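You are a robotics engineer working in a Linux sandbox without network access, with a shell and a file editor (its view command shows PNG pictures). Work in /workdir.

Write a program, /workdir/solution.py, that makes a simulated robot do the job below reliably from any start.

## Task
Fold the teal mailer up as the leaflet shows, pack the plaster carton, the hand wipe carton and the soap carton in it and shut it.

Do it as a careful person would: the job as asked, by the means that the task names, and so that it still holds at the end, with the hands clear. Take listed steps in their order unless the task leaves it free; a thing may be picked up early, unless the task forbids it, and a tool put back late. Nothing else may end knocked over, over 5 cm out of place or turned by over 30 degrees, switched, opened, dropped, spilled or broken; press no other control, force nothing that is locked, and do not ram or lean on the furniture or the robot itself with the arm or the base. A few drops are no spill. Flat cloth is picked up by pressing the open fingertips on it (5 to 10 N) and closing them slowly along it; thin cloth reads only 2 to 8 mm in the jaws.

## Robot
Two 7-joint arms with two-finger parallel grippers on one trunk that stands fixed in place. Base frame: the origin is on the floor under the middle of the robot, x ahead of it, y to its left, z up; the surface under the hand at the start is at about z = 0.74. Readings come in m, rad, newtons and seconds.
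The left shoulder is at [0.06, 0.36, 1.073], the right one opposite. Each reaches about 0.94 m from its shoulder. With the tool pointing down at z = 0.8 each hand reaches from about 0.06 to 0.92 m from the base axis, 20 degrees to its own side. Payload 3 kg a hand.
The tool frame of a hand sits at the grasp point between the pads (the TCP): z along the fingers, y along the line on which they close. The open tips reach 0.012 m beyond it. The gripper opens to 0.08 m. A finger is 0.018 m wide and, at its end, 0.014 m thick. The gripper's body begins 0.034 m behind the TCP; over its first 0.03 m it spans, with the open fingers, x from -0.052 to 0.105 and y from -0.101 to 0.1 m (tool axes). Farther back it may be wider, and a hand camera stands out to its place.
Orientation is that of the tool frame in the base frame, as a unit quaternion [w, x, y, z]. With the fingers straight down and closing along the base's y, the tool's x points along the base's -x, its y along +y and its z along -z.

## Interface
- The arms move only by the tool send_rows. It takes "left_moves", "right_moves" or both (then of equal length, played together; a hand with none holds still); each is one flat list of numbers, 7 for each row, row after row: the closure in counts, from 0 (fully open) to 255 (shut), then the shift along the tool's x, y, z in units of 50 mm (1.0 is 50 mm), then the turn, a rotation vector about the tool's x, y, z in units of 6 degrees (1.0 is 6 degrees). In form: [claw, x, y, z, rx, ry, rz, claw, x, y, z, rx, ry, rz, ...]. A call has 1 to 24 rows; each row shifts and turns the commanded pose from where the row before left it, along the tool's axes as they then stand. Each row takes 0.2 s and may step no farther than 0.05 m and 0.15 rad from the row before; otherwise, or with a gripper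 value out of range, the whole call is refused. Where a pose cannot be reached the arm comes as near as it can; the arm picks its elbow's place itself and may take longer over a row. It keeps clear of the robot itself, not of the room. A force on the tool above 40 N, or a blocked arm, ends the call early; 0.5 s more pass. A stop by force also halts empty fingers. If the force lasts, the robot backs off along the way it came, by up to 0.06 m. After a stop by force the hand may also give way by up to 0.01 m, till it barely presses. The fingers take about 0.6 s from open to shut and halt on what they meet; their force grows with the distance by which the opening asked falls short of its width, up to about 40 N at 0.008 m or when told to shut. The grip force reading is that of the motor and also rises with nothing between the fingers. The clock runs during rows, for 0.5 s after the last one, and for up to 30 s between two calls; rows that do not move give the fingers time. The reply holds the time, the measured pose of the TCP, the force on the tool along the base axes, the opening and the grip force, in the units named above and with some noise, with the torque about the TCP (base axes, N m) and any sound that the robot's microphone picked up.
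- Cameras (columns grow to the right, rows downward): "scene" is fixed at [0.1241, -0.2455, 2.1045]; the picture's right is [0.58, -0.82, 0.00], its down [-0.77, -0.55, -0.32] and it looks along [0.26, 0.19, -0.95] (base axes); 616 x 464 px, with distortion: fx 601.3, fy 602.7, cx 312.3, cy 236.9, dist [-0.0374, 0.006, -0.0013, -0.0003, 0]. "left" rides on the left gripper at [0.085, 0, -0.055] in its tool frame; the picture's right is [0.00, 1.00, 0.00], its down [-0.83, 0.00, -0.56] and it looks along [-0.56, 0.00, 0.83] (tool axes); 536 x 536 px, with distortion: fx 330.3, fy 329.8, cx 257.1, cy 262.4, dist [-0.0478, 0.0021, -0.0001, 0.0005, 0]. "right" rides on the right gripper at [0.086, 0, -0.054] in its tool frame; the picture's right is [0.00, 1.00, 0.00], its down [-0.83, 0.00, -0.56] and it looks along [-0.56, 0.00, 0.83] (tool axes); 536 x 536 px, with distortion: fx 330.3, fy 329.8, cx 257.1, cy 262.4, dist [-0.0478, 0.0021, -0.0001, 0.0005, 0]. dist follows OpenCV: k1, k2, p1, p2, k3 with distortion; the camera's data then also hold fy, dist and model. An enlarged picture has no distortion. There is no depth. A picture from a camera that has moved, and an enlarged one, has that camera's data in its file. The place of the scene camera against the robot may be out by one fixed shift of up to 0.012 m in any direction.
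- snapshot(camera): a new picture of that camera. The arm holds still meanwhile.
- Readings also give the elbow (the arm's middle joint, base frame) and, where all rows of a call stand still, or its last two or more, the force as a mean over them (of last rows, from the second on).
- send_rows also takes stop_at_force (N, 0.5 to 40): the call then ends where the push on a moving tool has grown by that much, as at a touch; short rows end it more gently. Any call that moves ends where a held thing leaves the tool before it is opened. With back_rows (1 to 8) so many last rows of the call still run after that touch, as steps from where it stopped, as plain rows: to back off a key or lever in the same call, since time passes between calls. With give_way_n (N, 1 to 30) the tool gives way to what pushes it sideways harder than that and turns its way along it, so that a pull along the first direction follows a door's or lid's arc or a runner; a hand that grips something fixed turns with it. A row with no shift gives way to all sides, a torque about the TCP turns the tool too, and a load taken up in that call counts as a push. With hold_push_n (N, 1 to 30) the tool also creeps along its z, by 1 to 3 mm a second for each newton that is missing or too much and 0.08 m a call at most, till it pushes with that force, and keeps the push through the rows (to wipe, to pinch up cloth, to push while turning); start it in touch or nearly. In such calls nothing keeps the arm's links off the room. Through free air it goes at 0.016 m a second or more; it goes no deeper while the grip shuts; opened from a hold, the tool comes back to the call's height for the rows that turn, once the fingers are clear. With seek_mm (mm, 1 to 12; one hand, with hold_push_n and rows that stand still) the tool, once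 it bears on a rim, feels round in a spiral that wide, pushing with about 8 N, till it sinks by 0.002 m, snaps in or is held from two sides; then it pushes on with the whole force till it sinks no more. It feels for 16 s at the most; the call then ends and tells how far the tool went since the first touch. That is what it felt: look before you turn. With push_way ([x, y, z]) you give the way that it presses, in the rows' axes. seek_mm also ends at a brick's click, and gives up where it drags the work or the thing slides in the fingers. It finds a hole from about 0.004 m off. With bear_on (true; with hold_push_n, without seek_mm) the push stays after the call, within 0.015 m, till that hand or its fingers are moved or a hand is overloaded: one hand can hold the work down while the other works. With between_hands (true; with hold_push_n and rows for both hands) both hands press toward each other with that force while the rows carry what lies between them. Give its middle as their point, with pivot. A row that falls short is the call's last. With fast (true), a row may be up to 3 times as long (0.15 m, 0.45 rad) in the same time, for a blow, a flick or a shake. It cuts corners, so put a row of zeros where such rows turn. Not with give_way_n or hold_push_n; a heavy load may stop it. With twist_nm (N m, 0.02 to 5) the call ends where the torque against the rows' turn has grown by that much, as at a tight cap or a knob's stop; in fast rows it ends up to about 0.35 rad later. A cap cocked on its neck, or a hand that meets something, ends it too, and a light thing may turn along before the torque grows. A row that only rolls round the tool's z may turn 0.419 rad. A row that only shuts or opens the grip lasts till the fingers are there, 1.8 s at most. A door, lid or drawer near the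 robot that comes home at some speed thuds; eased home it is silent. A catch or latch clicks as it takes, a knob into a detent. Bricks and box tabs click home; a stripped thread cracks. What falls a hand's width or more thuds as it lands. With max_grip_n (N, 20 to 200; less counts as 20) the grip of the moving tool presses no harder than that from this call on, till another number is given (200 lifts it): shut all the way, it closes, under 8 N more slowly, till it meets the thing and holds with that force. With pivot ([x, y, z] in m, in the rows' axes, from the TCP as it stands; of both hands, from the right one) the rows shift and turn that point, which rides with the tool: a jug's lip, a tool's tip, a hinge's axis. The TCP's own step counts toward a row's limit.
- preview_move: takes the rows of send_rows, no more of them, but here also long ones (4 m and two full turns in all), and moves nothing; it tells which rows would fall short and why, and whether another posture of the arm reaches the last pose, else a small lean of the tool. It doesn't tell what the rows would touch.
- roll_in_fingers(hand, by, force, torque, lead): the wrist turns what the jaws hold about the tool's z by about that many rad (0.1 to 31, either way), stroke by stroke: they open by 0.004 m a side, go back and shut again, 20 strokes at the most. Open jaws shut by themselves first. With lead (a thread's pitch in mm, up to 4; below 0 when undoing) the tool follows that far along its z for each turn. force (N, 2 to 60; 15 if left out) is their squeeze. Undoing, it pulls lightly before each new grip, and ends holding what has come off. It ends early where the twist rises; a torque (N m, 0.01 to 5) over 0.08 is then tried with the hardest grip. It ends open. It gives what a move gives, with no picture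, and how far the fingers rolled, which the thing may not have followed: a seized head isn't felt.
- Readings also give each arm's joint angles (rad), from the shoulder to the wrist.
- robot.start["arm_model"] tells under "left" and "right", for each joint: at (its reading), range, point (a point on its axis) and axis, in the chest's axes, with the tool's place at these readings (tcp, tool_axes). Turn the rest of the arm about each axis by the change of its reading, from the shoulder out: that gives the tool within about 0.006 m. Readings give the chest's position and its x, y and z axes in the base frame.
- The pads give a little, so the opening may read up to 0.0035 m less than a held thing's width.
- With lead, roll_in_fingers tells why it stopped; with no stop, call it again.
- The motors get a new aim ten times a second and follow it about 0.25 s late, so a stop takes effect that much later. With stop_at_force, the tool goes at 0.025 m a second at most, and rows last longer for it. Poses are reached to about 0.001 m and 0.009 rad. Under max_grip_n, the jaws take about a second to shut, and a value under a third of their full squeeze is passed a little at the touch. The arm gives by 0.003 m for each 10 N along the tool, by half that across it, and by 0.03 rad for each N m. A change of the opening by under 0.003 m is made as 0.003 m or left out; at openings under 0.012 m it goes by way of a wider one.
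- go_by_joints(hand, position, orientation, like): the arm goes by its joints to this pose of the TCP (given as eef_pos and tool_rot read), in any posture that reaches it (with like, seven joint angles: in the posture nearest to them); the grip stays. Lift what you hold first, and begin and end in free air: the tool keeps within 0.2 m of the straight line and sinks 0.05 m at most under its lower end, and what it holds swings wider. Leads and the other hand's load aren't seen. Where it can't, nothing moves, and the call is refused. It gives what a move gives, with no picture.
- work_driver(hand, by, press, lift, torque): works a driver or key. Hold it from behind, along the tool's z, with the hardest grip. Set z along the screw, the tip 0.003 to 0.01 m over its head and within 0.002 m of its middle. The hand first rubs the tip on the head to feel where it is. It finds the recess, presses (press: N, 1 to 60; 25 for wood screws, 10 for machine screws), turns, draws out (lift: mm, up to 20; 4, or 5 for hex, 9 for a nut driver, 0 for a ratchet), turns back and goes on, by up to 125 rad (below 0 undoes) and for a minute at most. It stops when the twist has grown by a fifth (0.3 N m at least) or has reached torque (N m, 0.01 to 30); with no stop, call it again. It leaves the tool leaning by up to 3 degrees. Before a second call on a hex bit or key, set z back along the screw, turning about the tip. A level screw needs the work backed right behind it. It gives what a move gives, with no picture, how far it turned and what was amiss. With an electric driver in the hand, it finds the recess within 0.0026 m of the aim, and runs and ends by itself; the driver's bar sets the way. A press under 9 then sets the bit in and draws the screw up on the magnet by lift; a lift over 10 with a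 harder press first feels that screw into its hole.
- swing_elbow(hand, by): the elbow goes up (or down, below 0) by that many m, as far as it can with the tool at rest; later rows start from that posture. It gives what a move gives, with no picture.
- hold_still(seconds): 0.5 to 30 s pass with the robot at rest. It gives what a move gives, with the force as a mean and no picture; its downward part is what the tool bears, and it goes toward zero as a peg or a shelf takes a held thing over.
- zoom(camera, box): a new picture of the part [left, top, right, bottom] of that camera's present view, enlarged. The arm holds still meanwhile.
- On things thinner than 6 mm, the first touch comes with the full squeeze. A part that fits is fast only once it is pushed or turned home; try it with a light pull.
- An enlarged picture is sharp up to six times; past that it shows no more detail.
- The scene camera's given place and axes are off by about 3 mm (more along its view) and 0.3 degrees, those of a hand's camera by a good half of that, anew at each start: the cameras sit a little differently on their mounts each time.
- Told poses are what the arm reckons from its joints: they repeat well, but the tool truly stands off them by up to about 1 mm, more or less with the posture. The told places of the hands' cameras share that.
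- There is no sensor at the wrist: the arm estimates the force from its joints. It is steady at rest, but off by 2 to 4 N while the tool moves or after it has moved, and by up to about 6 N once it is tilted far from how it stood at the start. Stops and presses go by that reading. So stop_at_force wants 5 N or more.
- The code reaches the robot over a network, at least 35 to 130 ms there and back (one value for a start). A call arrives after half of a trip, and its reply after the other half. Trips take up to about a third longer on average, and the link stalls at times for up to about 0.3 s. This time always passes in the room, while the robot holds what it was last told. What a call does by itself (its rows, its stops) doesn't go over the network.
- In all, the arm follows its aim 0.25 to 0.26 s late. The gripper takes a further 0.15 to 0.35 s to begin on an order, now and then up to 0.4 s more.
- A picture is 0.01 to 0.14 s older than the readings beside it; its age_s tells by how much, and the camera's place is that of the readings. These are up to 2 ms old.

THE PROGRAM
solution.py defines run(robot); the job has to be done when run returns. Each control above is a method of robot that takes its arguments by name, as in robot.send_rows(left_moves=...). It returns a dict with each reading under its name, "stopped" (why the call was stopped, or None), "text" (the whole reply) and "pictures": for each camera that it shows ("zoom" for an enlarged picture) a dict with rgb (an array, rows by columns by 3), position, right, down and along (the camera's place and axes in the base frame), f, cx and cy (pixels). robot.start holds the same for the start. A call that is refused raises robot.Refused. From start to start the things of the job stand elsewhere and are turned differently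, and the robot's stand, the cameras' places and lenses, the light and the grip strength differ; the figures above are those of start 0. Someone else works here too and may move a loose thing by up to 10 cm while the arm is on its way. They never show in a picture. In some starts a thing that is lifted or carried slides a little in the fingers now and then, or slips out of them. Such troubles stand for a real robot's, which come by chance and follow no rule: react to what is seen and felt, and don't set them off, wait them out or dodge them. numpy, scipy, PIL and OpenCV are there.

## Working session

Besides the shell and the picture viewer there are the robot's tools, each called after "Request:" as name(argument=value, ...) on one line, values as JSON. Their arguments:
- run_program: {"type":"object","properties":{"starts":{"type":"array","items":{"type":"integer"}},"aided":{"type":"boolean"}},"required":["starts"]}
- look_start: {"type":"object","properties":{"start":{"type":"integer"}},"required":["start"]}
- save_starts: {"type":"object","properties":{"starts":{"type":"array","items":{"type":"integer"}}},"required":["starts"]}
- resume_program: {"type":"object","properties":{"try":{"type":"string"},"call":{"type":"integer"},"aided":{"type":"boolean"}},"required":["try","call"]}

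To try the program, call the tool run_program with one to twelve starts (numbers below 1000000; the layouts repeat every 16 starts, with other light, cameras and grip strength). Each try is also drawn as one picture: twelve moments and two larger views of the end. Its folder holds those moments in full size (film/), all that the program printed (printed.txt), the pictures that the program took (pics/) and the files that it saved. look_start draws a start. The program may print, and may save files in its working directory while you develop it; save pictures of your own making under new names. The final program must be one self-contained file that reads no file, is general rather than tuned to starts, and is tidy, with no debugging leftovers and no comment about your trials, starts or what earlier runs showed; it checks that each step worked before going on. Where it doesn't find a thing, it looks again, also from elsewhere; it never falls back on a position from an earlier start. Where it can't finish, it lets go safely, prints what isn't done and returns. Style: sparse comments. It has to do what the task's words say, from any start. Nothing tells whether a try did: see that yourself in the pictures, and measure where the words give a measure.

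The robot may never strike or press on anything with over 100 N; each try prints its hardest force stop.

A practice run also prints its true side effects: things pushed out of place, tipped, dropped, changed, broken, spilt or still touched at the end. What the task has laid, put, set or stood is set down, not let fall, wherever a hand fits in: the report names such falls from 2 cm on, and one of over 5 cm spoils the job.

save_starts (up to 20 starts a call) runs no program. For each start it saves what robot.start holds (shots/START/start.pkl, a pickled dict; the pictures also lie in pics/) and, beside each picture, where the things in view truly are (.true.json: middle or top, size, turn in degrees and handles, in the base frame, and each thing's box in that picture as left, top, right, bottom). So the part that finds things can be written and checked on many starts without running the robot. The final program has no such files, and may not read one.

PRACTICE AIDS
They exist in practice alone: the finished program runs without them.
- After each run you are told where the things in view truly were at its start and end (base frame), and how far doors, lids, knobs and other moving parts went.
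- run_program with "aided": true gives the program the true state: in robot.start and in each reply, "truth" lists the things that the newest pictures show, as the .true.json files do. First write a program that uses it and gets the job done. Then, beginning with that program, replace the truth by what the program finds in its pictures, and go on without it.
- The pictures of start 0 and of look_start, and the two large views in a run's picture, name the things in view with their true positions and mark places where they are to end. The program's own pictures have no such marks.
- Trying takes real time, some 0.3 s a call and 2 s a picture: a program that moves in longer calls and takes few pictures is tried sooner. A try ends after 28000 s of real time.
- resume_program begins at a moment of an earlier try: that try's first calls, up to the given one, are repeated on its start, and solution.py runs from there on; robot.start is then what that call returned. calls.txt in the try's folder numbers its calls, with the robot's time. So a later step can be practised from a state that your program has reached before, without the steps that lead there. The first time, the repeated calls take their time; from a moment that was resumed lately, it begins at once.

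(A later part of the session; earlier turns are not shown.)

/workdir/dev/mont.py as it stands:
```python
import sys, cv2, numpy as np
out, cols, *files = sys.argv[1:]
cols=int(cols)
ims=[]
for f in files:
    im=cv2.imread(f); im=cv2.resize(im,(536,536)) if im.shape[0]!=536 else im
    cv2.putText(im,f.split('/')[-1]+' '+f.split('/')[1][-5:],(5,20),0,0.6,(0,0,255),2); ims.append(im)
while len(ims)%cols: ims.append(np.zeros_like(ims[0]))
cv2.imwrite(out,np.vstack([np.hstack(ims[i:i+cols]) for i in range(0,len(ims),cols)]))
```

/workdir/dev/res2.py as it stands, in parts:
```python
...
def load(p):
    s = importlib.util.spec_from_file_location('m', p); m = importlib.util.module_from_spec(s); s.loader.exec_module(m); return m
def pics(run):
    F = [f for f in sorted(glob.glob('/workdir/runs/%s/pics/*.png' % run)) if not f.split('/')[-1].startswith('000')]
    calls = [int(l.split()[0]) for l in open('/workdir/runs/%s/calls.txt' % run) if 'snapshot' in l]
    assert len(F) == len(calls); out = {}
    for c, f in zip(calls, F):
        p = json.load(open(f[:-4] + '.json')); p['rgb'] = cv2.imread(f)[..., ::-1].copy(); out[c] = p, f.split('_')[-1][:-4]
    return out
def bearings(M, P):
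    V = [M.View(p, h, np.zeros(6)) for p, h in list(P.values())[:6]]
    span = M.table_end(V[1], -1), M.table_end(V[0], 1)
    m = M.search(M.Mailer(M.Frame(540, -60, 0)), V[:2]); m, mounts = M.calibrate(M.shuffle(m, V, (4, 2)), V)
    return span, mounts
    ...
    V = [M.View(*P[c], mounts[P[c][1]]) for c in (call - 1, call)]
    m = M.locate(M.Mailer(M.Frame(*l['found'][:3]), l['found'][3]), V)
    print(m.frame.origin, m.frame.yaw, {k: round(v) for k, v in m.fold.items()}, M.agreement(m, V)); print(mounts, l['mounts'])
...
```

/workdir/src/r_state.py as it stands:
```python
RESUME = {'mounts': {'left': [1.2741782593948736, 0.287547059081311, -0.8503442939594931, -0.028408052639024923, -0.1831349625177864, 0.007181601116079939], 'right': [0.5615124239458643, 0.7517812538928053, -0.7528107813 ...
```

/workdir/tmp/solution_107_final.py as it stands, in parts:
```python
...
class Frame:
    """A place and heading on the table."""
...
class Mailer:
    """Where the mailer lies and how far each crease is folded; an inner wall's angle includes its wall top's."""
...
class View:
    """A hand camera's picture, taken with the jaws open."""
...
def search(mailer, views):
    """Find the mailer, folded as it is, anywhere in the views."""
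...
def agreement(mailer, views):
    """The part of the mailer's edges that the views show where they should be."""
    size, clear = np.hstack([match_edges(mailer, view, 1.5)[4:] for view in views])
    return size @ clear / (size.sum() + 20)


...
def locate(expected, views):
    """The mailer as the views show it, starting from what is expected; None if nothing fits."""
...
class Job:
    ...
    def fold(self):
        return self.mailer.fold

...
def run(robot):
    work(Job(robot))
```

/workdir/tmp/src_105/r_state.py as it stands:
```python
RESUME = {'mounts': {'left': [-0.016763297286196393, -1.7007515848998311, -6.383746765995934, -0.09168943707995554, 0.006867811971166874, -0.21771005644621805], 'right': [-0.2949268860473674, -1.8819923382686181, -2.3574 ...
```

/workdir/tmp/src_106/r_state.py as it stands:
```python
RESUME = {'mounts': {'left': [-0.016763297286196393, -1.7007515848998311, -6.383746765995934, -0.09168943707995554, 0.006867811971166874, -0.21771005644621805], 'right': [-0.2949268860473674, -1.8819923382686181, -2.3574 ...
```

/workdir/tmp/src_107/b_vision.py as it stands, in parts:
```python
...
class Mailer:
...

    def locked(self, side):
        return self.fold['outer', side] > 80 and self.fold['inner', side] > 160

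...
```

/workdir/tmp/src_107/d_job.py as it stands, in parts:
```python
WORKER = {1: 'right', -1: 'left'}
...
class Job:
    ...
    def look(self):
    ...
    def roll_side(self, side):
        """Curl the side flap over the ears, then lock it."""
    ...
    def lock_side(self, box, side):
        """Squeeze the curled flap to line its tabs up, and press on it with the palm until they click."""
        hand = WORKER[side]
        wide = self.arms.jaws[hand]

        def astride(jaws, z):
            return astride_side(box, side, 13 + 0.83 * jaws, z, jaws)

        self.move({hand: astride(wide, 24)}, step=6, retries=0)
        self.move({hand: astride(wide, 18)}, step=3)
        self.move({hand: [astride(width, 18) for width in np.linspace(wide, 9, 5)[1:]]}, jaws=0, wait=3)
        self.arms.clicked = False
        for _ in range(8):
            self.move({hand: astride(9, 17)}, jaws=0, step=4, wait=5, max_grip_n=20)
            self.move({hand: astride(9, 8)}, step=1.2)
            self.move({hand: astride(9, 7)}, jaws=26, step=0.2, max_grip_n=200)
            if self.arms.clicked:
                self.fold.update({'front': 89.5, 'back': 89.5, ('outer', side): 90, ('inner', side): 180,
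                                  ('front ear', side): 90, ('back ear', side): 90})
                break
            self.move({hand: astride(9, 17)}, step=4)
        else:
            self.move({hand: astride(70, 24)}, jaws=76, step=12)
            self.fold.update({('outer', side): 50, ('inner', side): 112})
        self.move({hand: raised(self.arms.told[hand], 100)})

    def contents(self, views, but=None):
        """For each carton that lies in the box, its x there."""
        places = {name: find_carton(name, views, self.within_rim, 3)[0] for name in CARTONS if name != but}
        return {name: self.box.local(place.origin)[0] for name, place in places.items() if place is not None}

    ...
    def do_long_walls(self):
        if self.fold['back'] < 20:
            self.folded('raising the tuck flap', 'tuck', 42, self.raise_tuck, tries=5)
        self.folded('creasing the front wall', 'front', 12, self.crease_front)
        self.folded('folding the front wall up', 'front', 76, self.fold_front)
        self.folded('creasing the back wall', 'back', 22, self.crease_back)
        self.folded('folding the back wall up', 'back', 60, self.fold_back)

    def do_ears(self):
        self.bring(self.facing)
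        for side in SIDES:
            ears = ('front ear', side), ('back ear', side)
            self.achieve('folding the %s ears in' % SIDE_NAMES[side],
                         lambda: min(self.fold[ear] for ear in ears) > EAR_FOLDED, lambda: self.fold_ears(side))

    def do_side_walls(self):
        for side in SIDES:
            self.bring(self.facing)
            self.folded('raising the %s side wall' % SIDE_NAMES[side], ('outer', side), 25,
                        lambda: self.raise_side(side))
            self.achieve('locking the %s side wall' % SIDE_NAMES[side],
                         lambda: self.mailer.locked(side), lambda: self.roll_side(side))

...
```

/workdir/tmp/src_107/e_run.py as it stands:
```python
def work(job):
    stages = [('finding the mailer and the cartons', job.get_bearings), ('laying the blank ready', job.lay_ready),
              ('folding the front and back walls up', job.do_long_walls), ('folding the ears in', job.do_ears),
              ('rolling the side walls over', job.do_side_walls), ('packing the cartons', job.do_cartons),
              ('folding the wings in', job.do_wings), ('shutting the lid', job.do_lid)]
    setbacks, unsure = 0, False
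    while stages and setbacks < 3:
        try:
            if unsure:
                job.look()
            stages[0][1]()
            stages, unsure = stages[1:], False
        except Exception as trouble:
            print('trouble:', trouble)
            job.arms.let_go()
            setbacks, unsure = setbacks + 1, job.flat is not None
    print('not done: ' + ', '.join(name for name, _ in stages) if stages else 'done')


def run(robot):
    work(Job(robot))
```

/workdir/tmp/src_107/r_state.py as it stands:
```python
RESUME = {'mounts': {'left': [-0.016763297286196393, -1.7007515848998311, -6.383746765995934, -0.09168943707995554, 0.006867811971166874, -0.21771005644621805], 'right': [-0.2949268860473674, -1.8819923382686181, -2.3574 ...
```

```bash
cd /workdir; cat > dev/fits.py <<'E'
"""fits.py RUN call:refcall ...: fit looks of a final-format run."""
import sys, pickle; sys.path.insert(0, '/workdir/dev')
from res2 import *
from multiprocessing import Pool
M = load('/workdir/tmp/solution_107_final.py'); P = pics(sys.argv[1]); span, mounts = bearings(M, P)
L = pickle.load(open('/workdir/runs/108_start10005/log.pkl', 'rb'))['looks']
def one(a):
    call, rc = map(int, a.split(':')); l = [l for l in L if l['shots'][-1] <= rc][-1]
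    V = [M.View(*P[c], mounts[P[c][1]]) for c in (call - 1, call)]
    e = M.search(M.Mailer(M.Frame(*l['found'][:3]), l['found'][3]), V); m = M.locate(e, V)
    if m is None: return a + ' none'
    return '%s %s %.1f q%.2f ' % (a, m.frame.origin[:2].round(), m.frame.yaw, M.agreement(m, V)) + ' '.join('%s=%.0f' % (k[0].upper() if isinstance(k, str) else 'lr'[k[1] > 0] + ''.join(w[0] for w in k[0].split()), v) for k, v in m.fold.items() if abs(v) > 4)
print('\n'.join(Pool(6).map(one, sys.argv[2:])))
E
python3 dev/fits.py 107_start10015 79:72 85:72 94:72 112:90 126:105 140:118 155:132 171:145 183:157 201:174 225:192 240:207; P=runs/107_start10015/pics; python3 dev/mont.py tmp/m1.png 4 $P/187_right.png $P/205_right.png $P/218_right.png $P/264_right.png $P/186_left.png $P/204_left.png $P/217_left.png $P/263_left.png; sed -n 155,226p runs/107_start10015/calls.txt | awk '{printf "%s:%s:%s ", $1,$2,substr($4,1,2)}'; echo; sed -n 132,193p runs/108_start10005/calls.txt | awk '{printf "%s:%s:%s ", $1,$2,substr($4,1,2)}'; grep -n "fold_back" runs/108_start10005/moves.txt | cut -c1-200
```

```text
79:72 [ 507. -134.] 5.5 q0.94 
85:72 [ 507. -134.] 5.4 q0.95 
94:72 [ 506. -137.] -18.9 q0.95 
112:90 [ 505. -138.] -18.7 q0.95 T=58
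126:105 [ 503. -143.] 341.2 q0.95 F=16 T=58
140:118 [ 504. -142.] -18.7 q0.96 F=86 T=57 rfe=-14 lfe=-13
155:132 [ 504. -141.] -18.8 q0.93 F=86 B=32 T=46 rfe=-14 lfe=-13
171:145 [ 504. -151.] -17.7 q0.94 F=86 B=64 L=-16 T=20 rfe=-14 lfe=-13
183:157 [532. -76.] 270.0 q0.93 F=87 B=60 L=-13 T=33 rfe=-13 lfe=-13
201:174 [531. -75.] 269.9 q0.94 F=87 B=58 L=-14 T=32 rfe=85 rbe=83 lfe=-13
225:192 [531. -75.] 269.7 q0.94 F=88 B=57 L=-14 T=33 rfe=85 rbe=82 lfe=86 lbe=84
240:207 [532. -75.] 269.7 q0.94 F=87 B=57 L=-14 T=33 rfe=85 rbe=82 ro=37 ri=7 lfe=86 lbe=84
155:305.1:sn 156:314.0:se 157:315.2:se 158:316.7:se 159:317.5:se 160:318.4:se 161:322.6:se 162:323.5:se 163:325.1:se 164:326.1:se 165:329.0:se 166:335.6:ho 167:338.9:se 168:340.7:se 169:342.6:se 170:342.7:sn 171:342.9:sn 172:355.3:se 173:356.5:sw 174:357.8:se 175:359.8:se 176:360.7:se 177:364.7:se 178:366.6:se 179:368.0:se 180:369.1:se 181:371.5:se 182:371.5:sn 183:371.7:sn 184:381.2:se 185:382.3:sw 186:383.7:se 187:385.4:se 188:386.2:se 189:390.9:se 190:395.4:ho 191:397.5:se 192:401.9:se 193:406.4:ho 194:408.6:se 195:410.1:se 196:411.5:se 197:412.8:se 198:414.0:se 199:416.8:se 200:416.8:sn 201:417.0:sn 202:426.8:se 203:428.2:sw 204:429.5:se 205:431.3:se 206:432.0:se 207:436.6:se 208:441.1:ho 209:443.3:se 210:445.3:se 211:446.4:se 212:447.6:se 213:449.7:se 214:450.8:se 215:451.5:se 216:455.0:se 217:459.6:ho 218:461.7:se 219:463.2:se 220:464.6:se 221:465.9:se 222:467.1:se 223:469.9:se 224:469.9:sn 225:470.2:sn 226:476.1:se 
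132:252.6:sn 133:261.7:se 134:263.0:se 135:264.6:se 136:265.5:se 137:266.5:se 138:270.7:se 139:273.8:se 140:280.4:ho 141:283.8:se 142:285.7:se 143:288.1:se 144:288.3:sn 145:288.6:sn 146:295.6:se 147:297.0:sw 148:298.5:se 149:300.4:se 150:301.4:se 151:305.4:se 152:307.3:se 153:308.7:se 154:310.0:se 155:312.4:se 156:312.6:sn 157:312.9:sn 158:321.3:se 159:322.7:se 160:324.6:se 161:325.4:se 162:330.1:se 163:334.7:ho 164:337.7:se 165:342.1:se 166:346.8:ho 167:349.0:se 168:350.7:se 169:352.1:se 170:353.6:se 171:354.9:se 172:358.6:se 173:358.7:sn 174:358.9:sn 175:368.8:se 176:370.2:sw 177:371.6:se 178:373.5:se 179:374.3:se 180:379.0:se 181:383.6:ho 182:385.9:se 183:390.4:se 184:395.0:ho 185:397.2:se 186:398.9:se 187:400.3:se 188:401.7:se 189:402.9:se 190:406.2:se 191:406.4:sn 192:406.7:sn 193:412.5:se 106:133 t262 fold_back:1189 l[-51 289  50] e1.7 F[0 1 1] o0 r[-51 -35 124] e1.1 F[-1  1  3] o0  M[-1  0] -0 t0
107:134 t263 fold_back:1190 l[-51 290  50] e1.8 F[-1  0  0] o0 r[-51 -35  21] e1.3 F[0 2 2] o0  M[-1  0] -0 t0
108:135 t265 fold_back:1190 l[-51 290  50] e1.9 F[-1  0  0] o0 r[-50 -35  15] e4.7 F[-2 -2 13] o0  M[0 1] -0 t0
109:136 t266 fold_back:1190 l[-51 289  50] e1.9 F[-1  0  0] o0 r[-50 -35  15] e6.7 F[-2 -3 17] o0  M[0 1] -0 t0
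110:137 t266 fold_back:1191 l[-51 225  49] e2.4 F[-1  1  1] o0 r[-50 -34  15] e6.7 F[-2 -1 16] o0 T=46 B=34 M[0 1] -0 t0
111:138 t271 fold_back:1192 l[-51  87  54] e1.9 F[-1  1  0] o0 r[-50 -34  15] e6.7 F[-1 -1 16] o0 B=82 L=6 M[0 1] -0 t0
112:139 t274 fold_back:1193 l[-50  42  43] e5.7 F[-5 12  8] o0 r[-50 -35  15] e6.6 F[-1 -4 16] o0 B=132 L=-46 T=15 M[0 0] -0 t0
113:140 t280 fold_back:1194 l[-50  41  43] e5.3 F[-4 10  9] o0 r[-50 -35  15] e6.6 F[ 0 -4 16] o0  M[1 0] -1 t0
114:141 t284 fold_back:1195 l[-51 244  50] e1.9 F[-1  0  1] o0 r[-50 -35  15] e6.6 F[-1 -4 17] o0 B=72 L=-21 T=33 M[1 0] -1 t0
```

```bash
cd /workdir; cat > dev/hyp.py <<'E'
import sys, pickle; sys.path.insert(0, '/workdir/dev')
from res2 import *
from multiprocessing import Pool
M = load('/workdir/tmp/solution_107_final.py')
L = pickle.load(open('/workdir/runs/108_start10005/log.pkl', 'rb'))['looks']
D = {r: (pics(r),) for r in ('107_start10015', '107_start10005')}
D = {r: (P, bearings(M, P)[1]) for r, (P,) in D.items()}
def one(a):
    run, call, rc, side, frame, hyp = a; P, mounts = D[run]; l = [l for l in L if l['shots'][-1] <= rc][-1]
    V = [M.View(*P[c], mounts[P[c][1]]) for c in (call - 1, call)]
    e = M.Mailer(M.Frame(*frame), l['found'][3])
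    if side > 0: e.fold.update(back=58, lid=-14)
    if hyp == 'locked': e.fold.update({'front': 89.5, 'back': 89.5, ('outer', side): 90, ('inner', side): 180, ('front ear', side): 90, ('back ear', side): 90})
    else: e.fold.update({('outer', side): 50, ('inner', side): 112})
    m = M.locate(e, V)
    if m is None: return '%s none' % (a,)
    return '%s %s %s %s %.1f q%.2f ' % (run[-5:], call, hyp, m.frame.origin[:2].round(), m.frame.yaw, M.agreement(m, V)) + ' '.join('%s=%.0f' % (k[0].upper() if isinstance(k, str) else 'lr'[k[1] > 0] + ''.join(w[0] for w in k[0].split()), v) for k, v in m.fold.items() if abs(v) > 4)
A = [('107_start10015', c, 207, 1, (530, -76, -90), h) for c in (290, 341, 356) for h in ('locked', 'sprung')] + [('107_start10005', c, 242, -1, (540, -26, -86), h) for c in (299, 362, 410, 464, 517, 567, 624) for h in ('locked', 'sprung')]
print('\n'.join(Pool(6).map(one, A)))
E
python3 dev/hyp.py
```

```text
10015 290 locked [526. -75.] -89.8 q0.85 F=86 B=65 L=-15 T=46 rfe=9 rbe=43 ro=52 ri=136 lfe=85 lbe=83
10015 290 sprung [525. -75.] -90.0 q0.94 F=86 B=63 L=-12 T=46 rfe=85 rbe=84 ro=52 ri=111 lfe=85 lbe=84 li=4
10015 341 locked [516. -75.] -89.6 q0.93 F=86 B=64 L=-13 T=46 rfe=10 rbe=84 ro=52 ri=111 lfe=85 lbe=83 li=-4
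10015 341 sprung [516. -75.] -89.7 q0.94 F=86 B=63 L=-12 T=46 rfe=84 rbe=84 ro=52 ri=111 lfe=85 lbe=84
10015 356 locked [508. -69.] -90.0 q0.92 F=86 B=63 L=-12 T=46 rfe=85 rbe=84 ro=52 ri=88 lfe=85 lbe=83
10015 356 sprung [508. -69.] -90.0 q0.92 F=86 B=63 L=-12 T=46 rfe=84 rbe=84 ro=52 ri=88 lfe=85 lbe=83
10005 299 locked [539. -25.] -86.7 q0.89 F=90 B=90 L=-21 T=46 rfe=90 rbe=90 ro=90 ri=180 lfe=90 lbe=90 lo=90 li=180
10005 299 sprung [539. -25.] -86.6 q0.83 F=90 B=90 L=-21 T=46 rfe=90 rbe=90 ro=90 ri=180 lfe=87 lbe=87 lo=90 li=112
10005 362 locked [541. -25.] -86.3 q0.90 F=90 B=90 L=-21 T=46 rfe=90 rbe=90 ro=90 ri=180 lfe=90 lbe=90 lo=90 li=180
10005 362 sprung [541. -25.] -86.3 q0.85 F=90 B=90 L=-21 T=46 rfe=90 rbe=90 ro=90 ri=180 lfe=87 lbe=87 lo=90 li=113
10005 410 locked [543. -25.] -85.9 q0.89 F=90 B=90 L=-21 T=45 rfe=90 rbe=90 ro=90 ri=180 lfe=90 lbe=90 lo=90 li=180
10005 410 sprung [543. -25.] -85.9 q0.86 F=90 B=90 L=-21 T=46 rfe=90 rbe=90 ro=90 ri=180 lfe=87 lbe=87 lo=90 li=114
10005 464 locked [544. -24.] -85.8 q0.90 F=90 B=90 L=-21 T=45 rfe=90 rbe=90 ro=90 ri=180 lfe=90 lbe=90 lo=90 li=180
10005 464 sprung [544. -24.] -85.8 q0.88 F=90 B=90 L=-21 T=45 rfe=90 rbe=90 ro=90 ri=180 lfe=87 lbe=87 lo=90 li=115
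10005 517 locked [547. -24.] -85.5 q0.91 F=90 B=90 L=-21 T=45 rfe=90 rbe=90 ro=90 ri=180 lfe=90 lbe=90 lo=90 li=180
10005 517 sprung [547. -24.] -85.5 q0.89 F=90 B=90 L=-21 T=45 rfe=90 rbe=90 ro=90 ri=180 lfe=87 lbe=87 lo=90 li=116
10005 567 locked [549. -23.] -85.4 q0.90 F=90 B=90 L=-22 T=45 rfe=90 rbe=90 ro=90 ri=180 lfe=90 lbe=90 lo=90 li=180
10005 567 sprung [549. -23.] -85.4 q0.85 F=90 B=90 L=-22 T=45 rfe=90 rbe=90 ro=90 ri=180 lfe=87 lbe=87 lo=90 li=114
10005 624 locked [550. -24.] -85.1 q0.89 F=90 B=90 L=-22 T=45 rfe=90 rbe=90 ro=90 ri=180 lfe=90 lbe=90 lo=90 li=180
10005 624 sprung [550. -24.] -85.1 q0.86 F=90 B=90 L=-22 T=45 rfe=90 rbe=90 ro=90 ri=180 lfe=87 lbe=87 lo=90 li=115
```

```bash
cd /workdir; cat dev/ed.py | head -20; python3 - <<'E'
import re
p='/workdir/src/d_job.py'; s=open(p).read()
def sub(a,b):
    global s
    assert s.count(a)==1,(a,s.count(a)); s=s.replace(a,b)
sub("""        hand = WORKER[side]
        wide = self.arms.jaws[hand]
""","""        hand = WORKER[side]
        wide, self.arms.clicked = self.arms.jaws[hand], False
""")
sub("""        self.arms.clicked = False
        for _ in range(8):""","""        for _ in range(8):""")
sub("""                self.fold.update({'front': 89.5, 'back': 89.5, ('outer', side): 90, ('inner', side): 180,
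                                  ('front ear', side): 90, ('back ear', side): 90})
""","""                self.mailer.lock(side)
""")
sub("""    def contents(self, views, but=None):""","""    def stands_locked(self, side):
        \"\"\"Only its tabs keep a curled side wall upright: without them it springs back.\"\"\"
        if self.fold['outer', side] > 85 and self.fold['inner', side] > 60:
            self.mailer.lock(side)
        return self.mailer.locked(side)

    def contents(self, views, but=None):""")
sub("lambda: self.mailer.locked(side), lambda: self.roll_side(side))","lambda: self.stands_locked(side), lambda: self.roll_side(side))")
sub("'back', 60, self.fold_back)","'back', 67, self.fold_back)")
open(p,'w').write(s)
p='/workdir/src/b_vision.py'; s=open(p).read()
sub("""    def locked(self, side):""","""    def lock(self, side):
        self.fold.update({'front': 89.5, 'back': 89.5, ('outer', side): 90, ('inner', side): 180,
                          ('front ear', side): 90, ('back ear', side): 90})

    def locked(self, side):""")
open(p,'w').write(s)
E
python3 - <<'E'
import re
s=open('/workdir/dev/res2.py').read()
s=s.replace("m = M.locate(M.Mailer(M.Frame(*l['found'][:3]), l['found'][3]), V)","m = M.locate(M.search(M.Mailer(M.Frame(*l['found'][:3]), l['found'][3]), V), V)")
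open('/workdir/dev/res2.py','w').write(s)
E
python3 dev/res2.py 107_start10015 171 108_start10005 145 | head -1; cat > src/x_exp.py <<'E'
def EXP(job, spy):
    mid = np.clip(np.mean(job.span), -110, 0)
    Job.do_long_walls(job); job.do_ears(); job.do_side_walls()
E
src/mk.sh a_base.py b_vision.py c_poses.py d_job.py e_run.py r_state.py z_dev.py x_exp.py
```

```text
def sub(path, *pairs):
    path = '/workdir/src/' + path; s = open(path).read()
    for a, b in zip(pairs[::2], pairs[1::2]):
        assert s.count(a) == 1, (path, a, s.count(a)); s = s.replace(a, b)
    open(path, 'w').write(s)
def between(path, a, b, new):
    path = '/workdir/src/' + path; s = open(path).read(); i = s.index(a); j = s.index(b, i) if b else len(s); open(path, 'w').write(s[:i] + new + s[j:])
[ 503.81719772 -151.23197019    0.        ] -17.680648256053523 {'front': 86, 'back': 64, 'lid': -16, 'tuck': 20, ('front ear', 1): -14, ('back ear', 1): 1, ('wing', 1): -1, ('outer', 1): 0, ('inner', 1): 1, ('front ear', -1): -13, ('back ear', -1): -1, ('wing', -1): 2, ('outer', -1): 0, ('inner', -1): -1} 0.9421849695730844
```

Request:
resume_program(try="107_start10015", call=171, aided=true)

```text
start 10015: the program ran to its end; ended at 631 s after 130 calls; force stops 1, the hardest at 40 N; side effects: none; picture: runs/113_start10015/film.png
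truly, at the start (base frame, m): teal mailer middle [0.655, 0.027, 0.741], turned 85.0 degrees; plaster carton middle [0.376, -0.29, 0.748], turned -79.0 degrees; teal mailer inside top [0.651, 0.027, 0.743], turned 85.0 degrees; hand wipe carton middle [0.555, -0.274, 0.748], turned -132.0 degrees; soap carton middle [0.409, 0.231, 0.748], turned 110.0 degrees; teal mailer right back ear middle [0.581, 0.158, 0.741], turned to 0.0 degrees (shut 90.0, open 0.0); teal mailer right wall top middle [0.67, 0.188, 0.741], turned to 0.0 degrees (shut 90.0, open 0.0); teal mailer right inner wall middle [0.673, 0.22, 0.741], turned to 0.0 degrees (shut 90.0, open 0.0); teal mailer right outer wall middle [0.667, 0.156, 0.741], turned to -0.0 degrees (shut 90.0, open 0.0); teal mailer right lid wing middle [0.491, 0.153, 0.741], turned to 0.0 degrees (shut 90.0, open 0.0); teal mailer left back ear middle [0.558, -0.089, 0.741], turned to 0.0 degrees (shut 90.0, open 0.0); teal mailer left inner wall middle [0.638, -0.167, 0.741], turned to 0.0 degrees (shut 90.0, open 0.0); teal mailer left lid wing middle [0.47, -0.068, 0.741], turned to 0.0 degrees (shut 90.0, open 0.0); teal mailer back wall middle [0.568, 0.035, 0.741], turned to -0.0 degrees (shut 90.0, open 0.0); teal mailer right front ear middle [0.753, 0.142, 0.741], turned to -0.0 degrees (shut 90.0, open 0.0); teal mailer left wall top middle [0.64, -0.135, 0.741], turned to 0.0 degrees (shut 90.0, open 0.0)
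truly, at the end (base frame, m): teal mailer middle [0.538, -0.08, 0.741], turned -90.0 degrees; plaster carton middle [0.39, -0.423, 0.748], turned -180.0 degrees; teal mailer inside top [0.542, -0.08, 0.743], turned -90.0 degrees; hand wipe carton middle [0.69, -0.363, 0.748], turned -180.0 degrees; soap carton middle [0.409, 0.231, 0.748], turned 110.0 degrees; teal mailer tuck flap middle [0.63, -0.08, 0.93], turned to 43.0 degrees (shut 90.0, open 0.0); teal mailer left lid wing middle [0.62, 0.031, 0.854], turned to 0.1 degrees (shut 90.0, open 0.0); teal mailer right lid wing middle [0.619, -0.191, 0.854], turned to 0.1 degrees (shut 90.0, open 0.0); teal mailer lid middle [0.619, -0.08, 0.853], turned to -20.5 degrees (shut 90.0, open 0.0); teal mailer left wall top middle [0.539, 0.018, 0.8], turned to 89.9 degrees (shut 90.0, open 0.0); teal mailer right wall top middle [0.538, -0.178, 0.8], turned to 89.5 degrees (shut 90.0, open 0.0); teal mailer left outer wall middle [0.539, 0.021, 0.771], turned to 89.5 degrees (shut 90.0, open 0.0); teal mailer left inner wall middle [0.539, 0.014, 0.771], turned to 89.4 degrees (shut 90.0, open 0.0); teal mailer right outer wall middle [0.538, -0.181, 0.771], turned to 89.5 degrees (shut 90.0, open 0.0); teal mailer right inner wall middle [0.538, -0.174, 0.771], turned to 89.8 degrees (shut 90.0, open 0.0); teal mailer left front ear middle [0.506, 0.018, 0.769], turned to 89.5 degrees (shut 90.0, open 0.0)
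truly, parts that move: teal mailer right back ear turns from 90 (shut) to 0 (open) degrees: 0 at the start, 0 to 145.3 on the way, 89.5 at the end; teal mailer right wall top turns from 90 (shut) to 0 (open) degrees: 0 at the start, -0.1 to 94.6 on the way, 89.5 at the end; teal mailer right inner wall turns from 90 (shut) to 0 (open) degrees: 0 at the start, 0 to 110.3 on the way, 89.8 at the end; teal mailer right outer wall turns from 90 (shut) to 0 (open) degrees: -0 at the start, -0 to 90.4 on the way, 89.5 at the end; teal mailer right lid wing turns from 90 (shut) to 0 (open) degrees: 0 at the start, 0 to 0.1 on the way, 0.1 at the end; teal mailer left back ear turns from 90 (shut) to 0 (open) degrees: 0 at the start, 0 to 149.9 on the way, 89.5 at the end; teal mailer left inner wall turns from 90 (shut) to 0 (open) degrees: 0 at the start, 0 to 102.6 on the way, 89.4 at the end; teal mailer left lid wing turns from 90 (shut) to 0 (open) degrees: 0 at the start, 0 to 0.1 on the way, 0.1 at the end
```

```bash
cd /workdir; cat runs/113_start10015/looks.txt; grep -n "fold_back\|hold_tuck\|lock_side\|STOP" runs/113_start10015/moves.txt | cut -c1-230; cat runs/113_start10015/printed.txt
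```

```text
look@183 t370 (504 -151 -17.7) F=85 B=74 L=-22 T=30 rfe=-14 lfe=-13 q0.94 4s ERR [0.2 0.3] 0.0 
look@195 t395 (532 -79 -90.2) B=70 q0.93 4s ERR [0.  0.2] 0.0 
look@213 t441 (533 -79 -90.3) rfe=86 rbe=83 q0.93 6s ERR [ 0.2 -0.1] -0.3 
look@231 t486 (533 -80 -90.3) lfe=85 lbe=85 li=4 q0.94 7s ERR [-0.4 -0. ] -0.1 
look@246 t518 (534 -79 -90.3) ro=35 ri=11 q0.95 6s ERR [0.3 0.4] -0.3 
look@266 t564 (535 -80 -90.1) B=90 T=45 rfe=90 rbe=90 ro=90 ri=180 li=-2 q0.92 4s ERR [-0.4  0. ] -0.1 
look@281 t591 (537 -80 -90.0) lo=38 li=4 q0.92 4s ERR [-0.4  1.4] 0.0 
look@301 t631 (540 -80 -90.3) lfe=90 lbe=90 lo=90 li=180 q0.89 2s ERR [-0.1  2. ] 0.0 
1:172 t346 fold_back:1193 l[-48 290  50] e1.0 F[0 0 0] o0 r[-50 -37 122] e1.5 F[1 1 2] o0 F=86 lfe=-13 B=62 L=-12 T=32 rfe=-13 M[0 0] 0 t0
2:173 t347 fold_back:1194 l[-48 290  50] e1.1 F[-1  0  1] o0 r[-50 -36  20] e1.2 F[0 2 2] o0  M[0 0] 0 t0
3:174 t348 fold_back:1194 l[-48 290  50] e0.8 F[-1  0  1] o0 r[-50 -36  15] e4.7 F[-2 -4 17] o0  M[0 0] 0 t0
4:175 t349 fold_back:1195 l[-47 225  50] e1.5 F[-2  1  0] o0 r[-50 -36  15] e4.7 F[-2 -3 17] o0  M[0 0] 0 t0
5:176 t354 fold_back:1196 l[-48  87  54] e0.9 F[-1  2  0] o0 r[-49 -36  15] e4.5 F[-2 -3 17] o0 B=90 M[0 0] 0 t0
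6:177 t356 fold_back:1197 l[-48  40  44] e5.0 F[-5 11  9] o0 r[-49 -36  15] e4.5 F[-2 -4 17] o0 B=132 L=-45 T=11 M[0 0] 0 t0
7:178 t363 fold_back:1198 l[-48  40  44] e4.7 F[-4 10  9] o0 r[-49 -36  15] e4.6 F[-2 -4 17] o0  M[0 0] 0 t0
8:179 t366 fold_back:1199 l[-48 244  51] e1.3 F[-2  0  1] o0 r[-49 -36  15] e4.6 F[-1 -5 18] o0 B=73 L=-20 T=30 M[0 0] 0 t0
66:247 t529 hold_tuck:1268 l[-48 174 233] e2.1 F[-1  0  1] o60 r[252  -4  97] e1.5 F[-1  1  0] o0  M[0 0] 0 t0
67:248 t530 hold_tuck:1269 l[-49 177 166] e1.6 F[-2  0  0] o60 r[252  -4  97] e1.6 F[0 0 1] o0  M[0 0] 0 t0
68:249 t532 hold_tuck:1270 l[-49 177 166] e1.4 F[-2  0  0] o3 r[252  -4  97] e1.4 F[0 0 1] o0  M[0 0] 0 t0
69:250 t536 hold_tuck:1271 l[-48  85 194] e1.9 F[0 0 0] o3 r[252  -4  97] e1.4 F[-1  0  1] o0 T=59 L=-17 B=83 M[ 0 -6] 0 t1
73:254 t546 lock_side:1304 r[88 -3 36] e1.7 F[-2 -1  4] o46 ri=142 M[ 1 -3] 0 t0
74:255 t547 lock_side:1305 r[88 -4 30] e1.7 F[-3  0  2] o46 ri=146 M[ 1 -3] 0 t0
75:256 t549 lock_side:1306 r[100  -4  30] e1.2 F[-3 -1  2] o9 ri=180 B=86 M[ 2 -2] 1 t0
76:257 t550 lock_side:1308 r[100  -3  30] e1.1 F[-2 -1  3] o9  M[ 2 -1] 1 t0
77:258 t552 lock_side:1309 r[100  -3  28] e7.4 F[-1 -4 22] o9  M[ 2 -1] 1 t0 | heard: click, click
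78:259 t555 lock_side:1310 r[99 -3 26] e7.0 F[-2  0 21] o26 L=-19 M[ 1 -1] 1 t0
79:260 t556 lock_side:1318 r[100  -4 118] e1.9 F[-1  0  0] o26 T=57 B=88 M[1 1] 0 t0
104:289 t613 lock_side:1304 l[-84  -3  37] e2.5 F[0 0 5] o46 r[ 52 -58  41] e2.6 F[-1  0  7] o3 li=138 M[1 1] -0 t0
105:290 t614 lock_side:1305 l[-85  -3  30] e2.0 F[1 0 6] o46 r[ 52 -58  41] e2.6 F[0 0 7] o3 li=143 M[1 1] -0 t0
106:291 t616 lock_side:1306 l[-97  -3  32] e2.6 F[1 1 5] o9 r[ 52 -58  41] e2.8 F[1 1 7] o3 li=180 M[1 1] -0 t0
107:292 t618 lock_side:1308 l[-97  -3  32] e3.1 F[-2 -1  8] o9 r[ 52 -58  41] e2.7 F[1 1 7] o3  M[1 1] -0 t0
108:293 t620 lock_side:1309 l[-97  -3  29] e8.9 F[-1 -4 22] o9 r[ 52 -58  41] e2.7 F[1 2 6] o3  M[1 1] -0 t0 | heard: click, click
109:294 t622 lock_side:1310 l[-96  -3  26] e7.7 F[-4 -4 21] o26 r[ 52 -58  41] e2.4 F[1 2 6] o3  M[0 1] -0 t0
110:295 t624 lock_side:1318 l[-97  -4 119] e1.4 F[-1 -1  0] o26 r[ 52 -58  41] e2.5 F[1 0 7] o3  M[0 1] -0 t0
```

```bash
cd /workdir; python3 dev/res2.py 107_start10005 243 108_start10005 242 | head -1 | cut -c1-80; cat > src/x_exp.py <<'E'
def EXP(job, spy):
    job.fold.update({('outer', -1): 50, ('inner', -1): 112}); job.look(); print(job.mailer.locked(-1)); n = spy.n
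    job.do_side_walls(); print(job.mailer.locked(-1), spy.n - n); job.look(); print(job.mailer.locked(-1))
E
src/mk.sh a_base.py b_vision.py c_poses.py d_job.py e_run.py r_state.py z_dev.py x_exp.py
```

```text
[537.20200577 -27.06678362   0.        ] 273.20098376248507 {'front': 90, 'back'
```

Request:
resume_program(try="107_start10005", call=299)

```text
start 10005: the program ran to its end; ended at 633 s after 6 calls; force stops 0; side effects: none; picture: runs/114_start10005/film.png
truly, at the start (base frame, m): teal mailer middle [0.537, 0.024, 0.741], turned -98.0 degrees; plaster carton middle [0.382, -0.226, 0.748], turned -114.0 degrees; teal mailer inside top [0.541, 0.023, 0.743], turned -98.0 degrees; hand wipe carton middle [0.523, -0.311, 0.748], turned -146.0 degrees; soap carton middle [0.386, 0.25, 0.748], turned -46.0 degrees; teal mailer right inner wall middle [0.509, -0.168, 0.741], turned to 0.0 degrees (shut 90.0, open 0.0); teal mailer right wall top middle [0.514, -0.137, 0.741], turned to 0.0 degrees (shut 90.0, open 0.0); teal mailer left back ear middle [0.64, 0.134, 0.741], turned to 0.0 degrees (shut 90.0, open 0.0); teal mailer left wall top middle [0.56, 0.185, 0.741], turned to 0.0 degrees (shut 90.0, open 0.0); teal mailer left outer wall middle [0.555, 0.153, 0.741], turned to -0.0 degrees (shut 90.0, open 0.0); teal mailer left inner wall middle [0.564, 0.216, 0.741], turned to 0.0 degrees (shut 90.0, open 0.0); teal mailer right outer wall middle [0.518, -0.105, 0.741], turned to -0.0 degrees (shut 90.0, open 0.0); teal mailer right back ear middle [0.605, -0.111, 0.741], turned to 0.0 degrees (shut 90.0, open 0.0); teal mailer right front ear middle [0.433, -0.086, 0.741], turned to -0.0 degrees (shut 90.0, open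 0.0); teal mailer left lid wing middle [0.726, 0.109, 0.741], turned to 0.0 degrees (shut 90.0, open 0.0); teal mailer left front ear middle [0.469, 0.159, 0.741], turned to -0.0 degrees (shut 90.0, open 0.0)
truly, at the end (base frame, m): teal mailer middle [0.537, -0.025, 0.741], turned -87.0 degrees; plaster carton middle [0.61, -0.388, 0.748], turned 180.0 degrees; teal mailer inside top [0.541, -0.025, 0.743], turned -87.0 degrees; hand wipe carton middle [0.71, -0.313, 0.748], turned 180.0 degrees; soap carton middle [0.41, 0.278, 0.748], turned 0.0 degrees; teal mailer tuck flap middle [0.63, -0.02, 0.929], turned to 46.0 degrees (shut 90.0, open 0.0); teal mailer left lid wing middle [0.613, 0.09, 0.854], turned to 0.0 degrees (shut 90.0, open 0.0); teal mailer right lid wing middle [0.625, -0.131, 0.854], turned to 0.4 degrees (shut 90.0, open 0.0); teal mailer lid middle [0.619, -0.02, 0.853], turned to -21.8 degrees (shut 90.0, open 0.0); teal mailer right wall top middle [0.543, -0.122, 0.8], turned to 88.1 degrees (shut 90.0, open 0.0); teal mailer left wall top middle [0.532, 0.073, 0.799], turned to 92.5 degrees (shut 90.0, open 0.0); teal mailer right outer wall middle [0.543, -0.126, 0.771], turned to 89.5 degrees (shut 90.0, open 0.0); teal mailer right inner wall middle [0.542, -0.119, 0.771], turned to 91.2 degrees (shut 90.0, open 0.0); teal mailer left outer wall middle [0.532, 0.076, 0.771], turned to 89.5 degrees (shut 90.0, open 0.0); teal mailer left inner wall middle [0.532, 0.069, 0.771], turned to 86.7 degrees (shut 90.0, open 0.0); teal mailer right front ear middle [0.51, -0.124, 0.769], turned to 89.5 degrees (shut 90.0, open 0.0)
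truly, parts that move: teal mailer right inner wall turns from 90 (shut) to 0 (open) degrees: 0 at the start, 0 to 91.2 on the way, 91.2 at the end; teal mailer right wall top turns from 90 (shut) to 0 (open) degrees: 0 at the start, 0 to 88.1 on the way, 88.1 at the end; teal mailer left back ear turns from 90 (shut) to 0 (open) degrees: 0 at the start, 0 to 0 on the way, 0 at the end; teal mailer left wall top turns from 90 (shut) to 0 (open) degrees: 0 at the start, 0 to 92.5 on the way, 92.5 at the end; teal mailer left outer wall turns from 90 (shut) to 0 (open) degrees: -0 at the start, -0 to 89.5 on the way, 89.5 at the end; teal mailer left inner wall turns from 90 (shut) to 0 (open) degrees: 0 at the start, 0 to 86.7 on the way, 86.7 at the end; teal mailer right outer wall turns from 90 (shut) to 0 (open) degrees: -0 at the start, -0 to 89.5 on the way, 89.5 at the end; teal mailer right back ear turns from 90 (shut) to 0 (open) degrees: 0 at the start, 0 to 0 on the way, 0 at the end
False
True 0
True
```

```bash
cd /workdir; src/mk.sh a_base.py b_vision.py c_poses.py d_job.py e_run.py; awk 'length>120' solution.py | wc -l; python3 -m pyflakes solution.py 2>&1 | head; diff tmp/solution_107_final.py solution.py; cp solution.py tmp/solution_115_final.py; rm -rf tmp/src_115; cp -r src tmp/src_115
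```

```text
0
python3.13: No module named pyflakes
341a342,345
>     def lock(self, side):
>         self.fold.update({'front': 89.5, 'back': 89.5, ('outer', side): 90, ('inner', side): 180,
>                           ('front ear', side): 90, ('back ear', side): 90})
> 
1295c1299
<         wide = self.arms.jaws[hand]
---
>         wide, self.arms.clicked = self.arms.jaws[hand], False
1303d1306
<         self.arms.clicked = False
1309,1310c1312
<                 self.fold.update({'front': 89.5, 'back': 89.5, ('outer', side): 90, ('inner', side): 180,
<                                   ('front ear', side): 90, ('back ear', side): 90})
---
>                 self.mailer.lock(side)
1317a1320,1325
>     def stands_locked(self, side):
>         """Only its tabs keep a curled side wall upright: without them it springs back."""
>         if self.fold['outer', side] > 85 and self.fold['inner', side] > 60:
>             self.mailer.lock(side)
>         return self.mailer.locked(side)
> 
1455c1463
<         self.folded('folding the back wall up', 'back', 60, self.fold_back)
---
>         self.folded('folding the back wall up', 'back', 67, self.fold_back)
1470c1478
<                          lambda: self.mailer.locked(side), lambda: self.roll_side(side))
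---
>                          lambda: self.stands_locked(side), lambda: self.roll_side(side))
```

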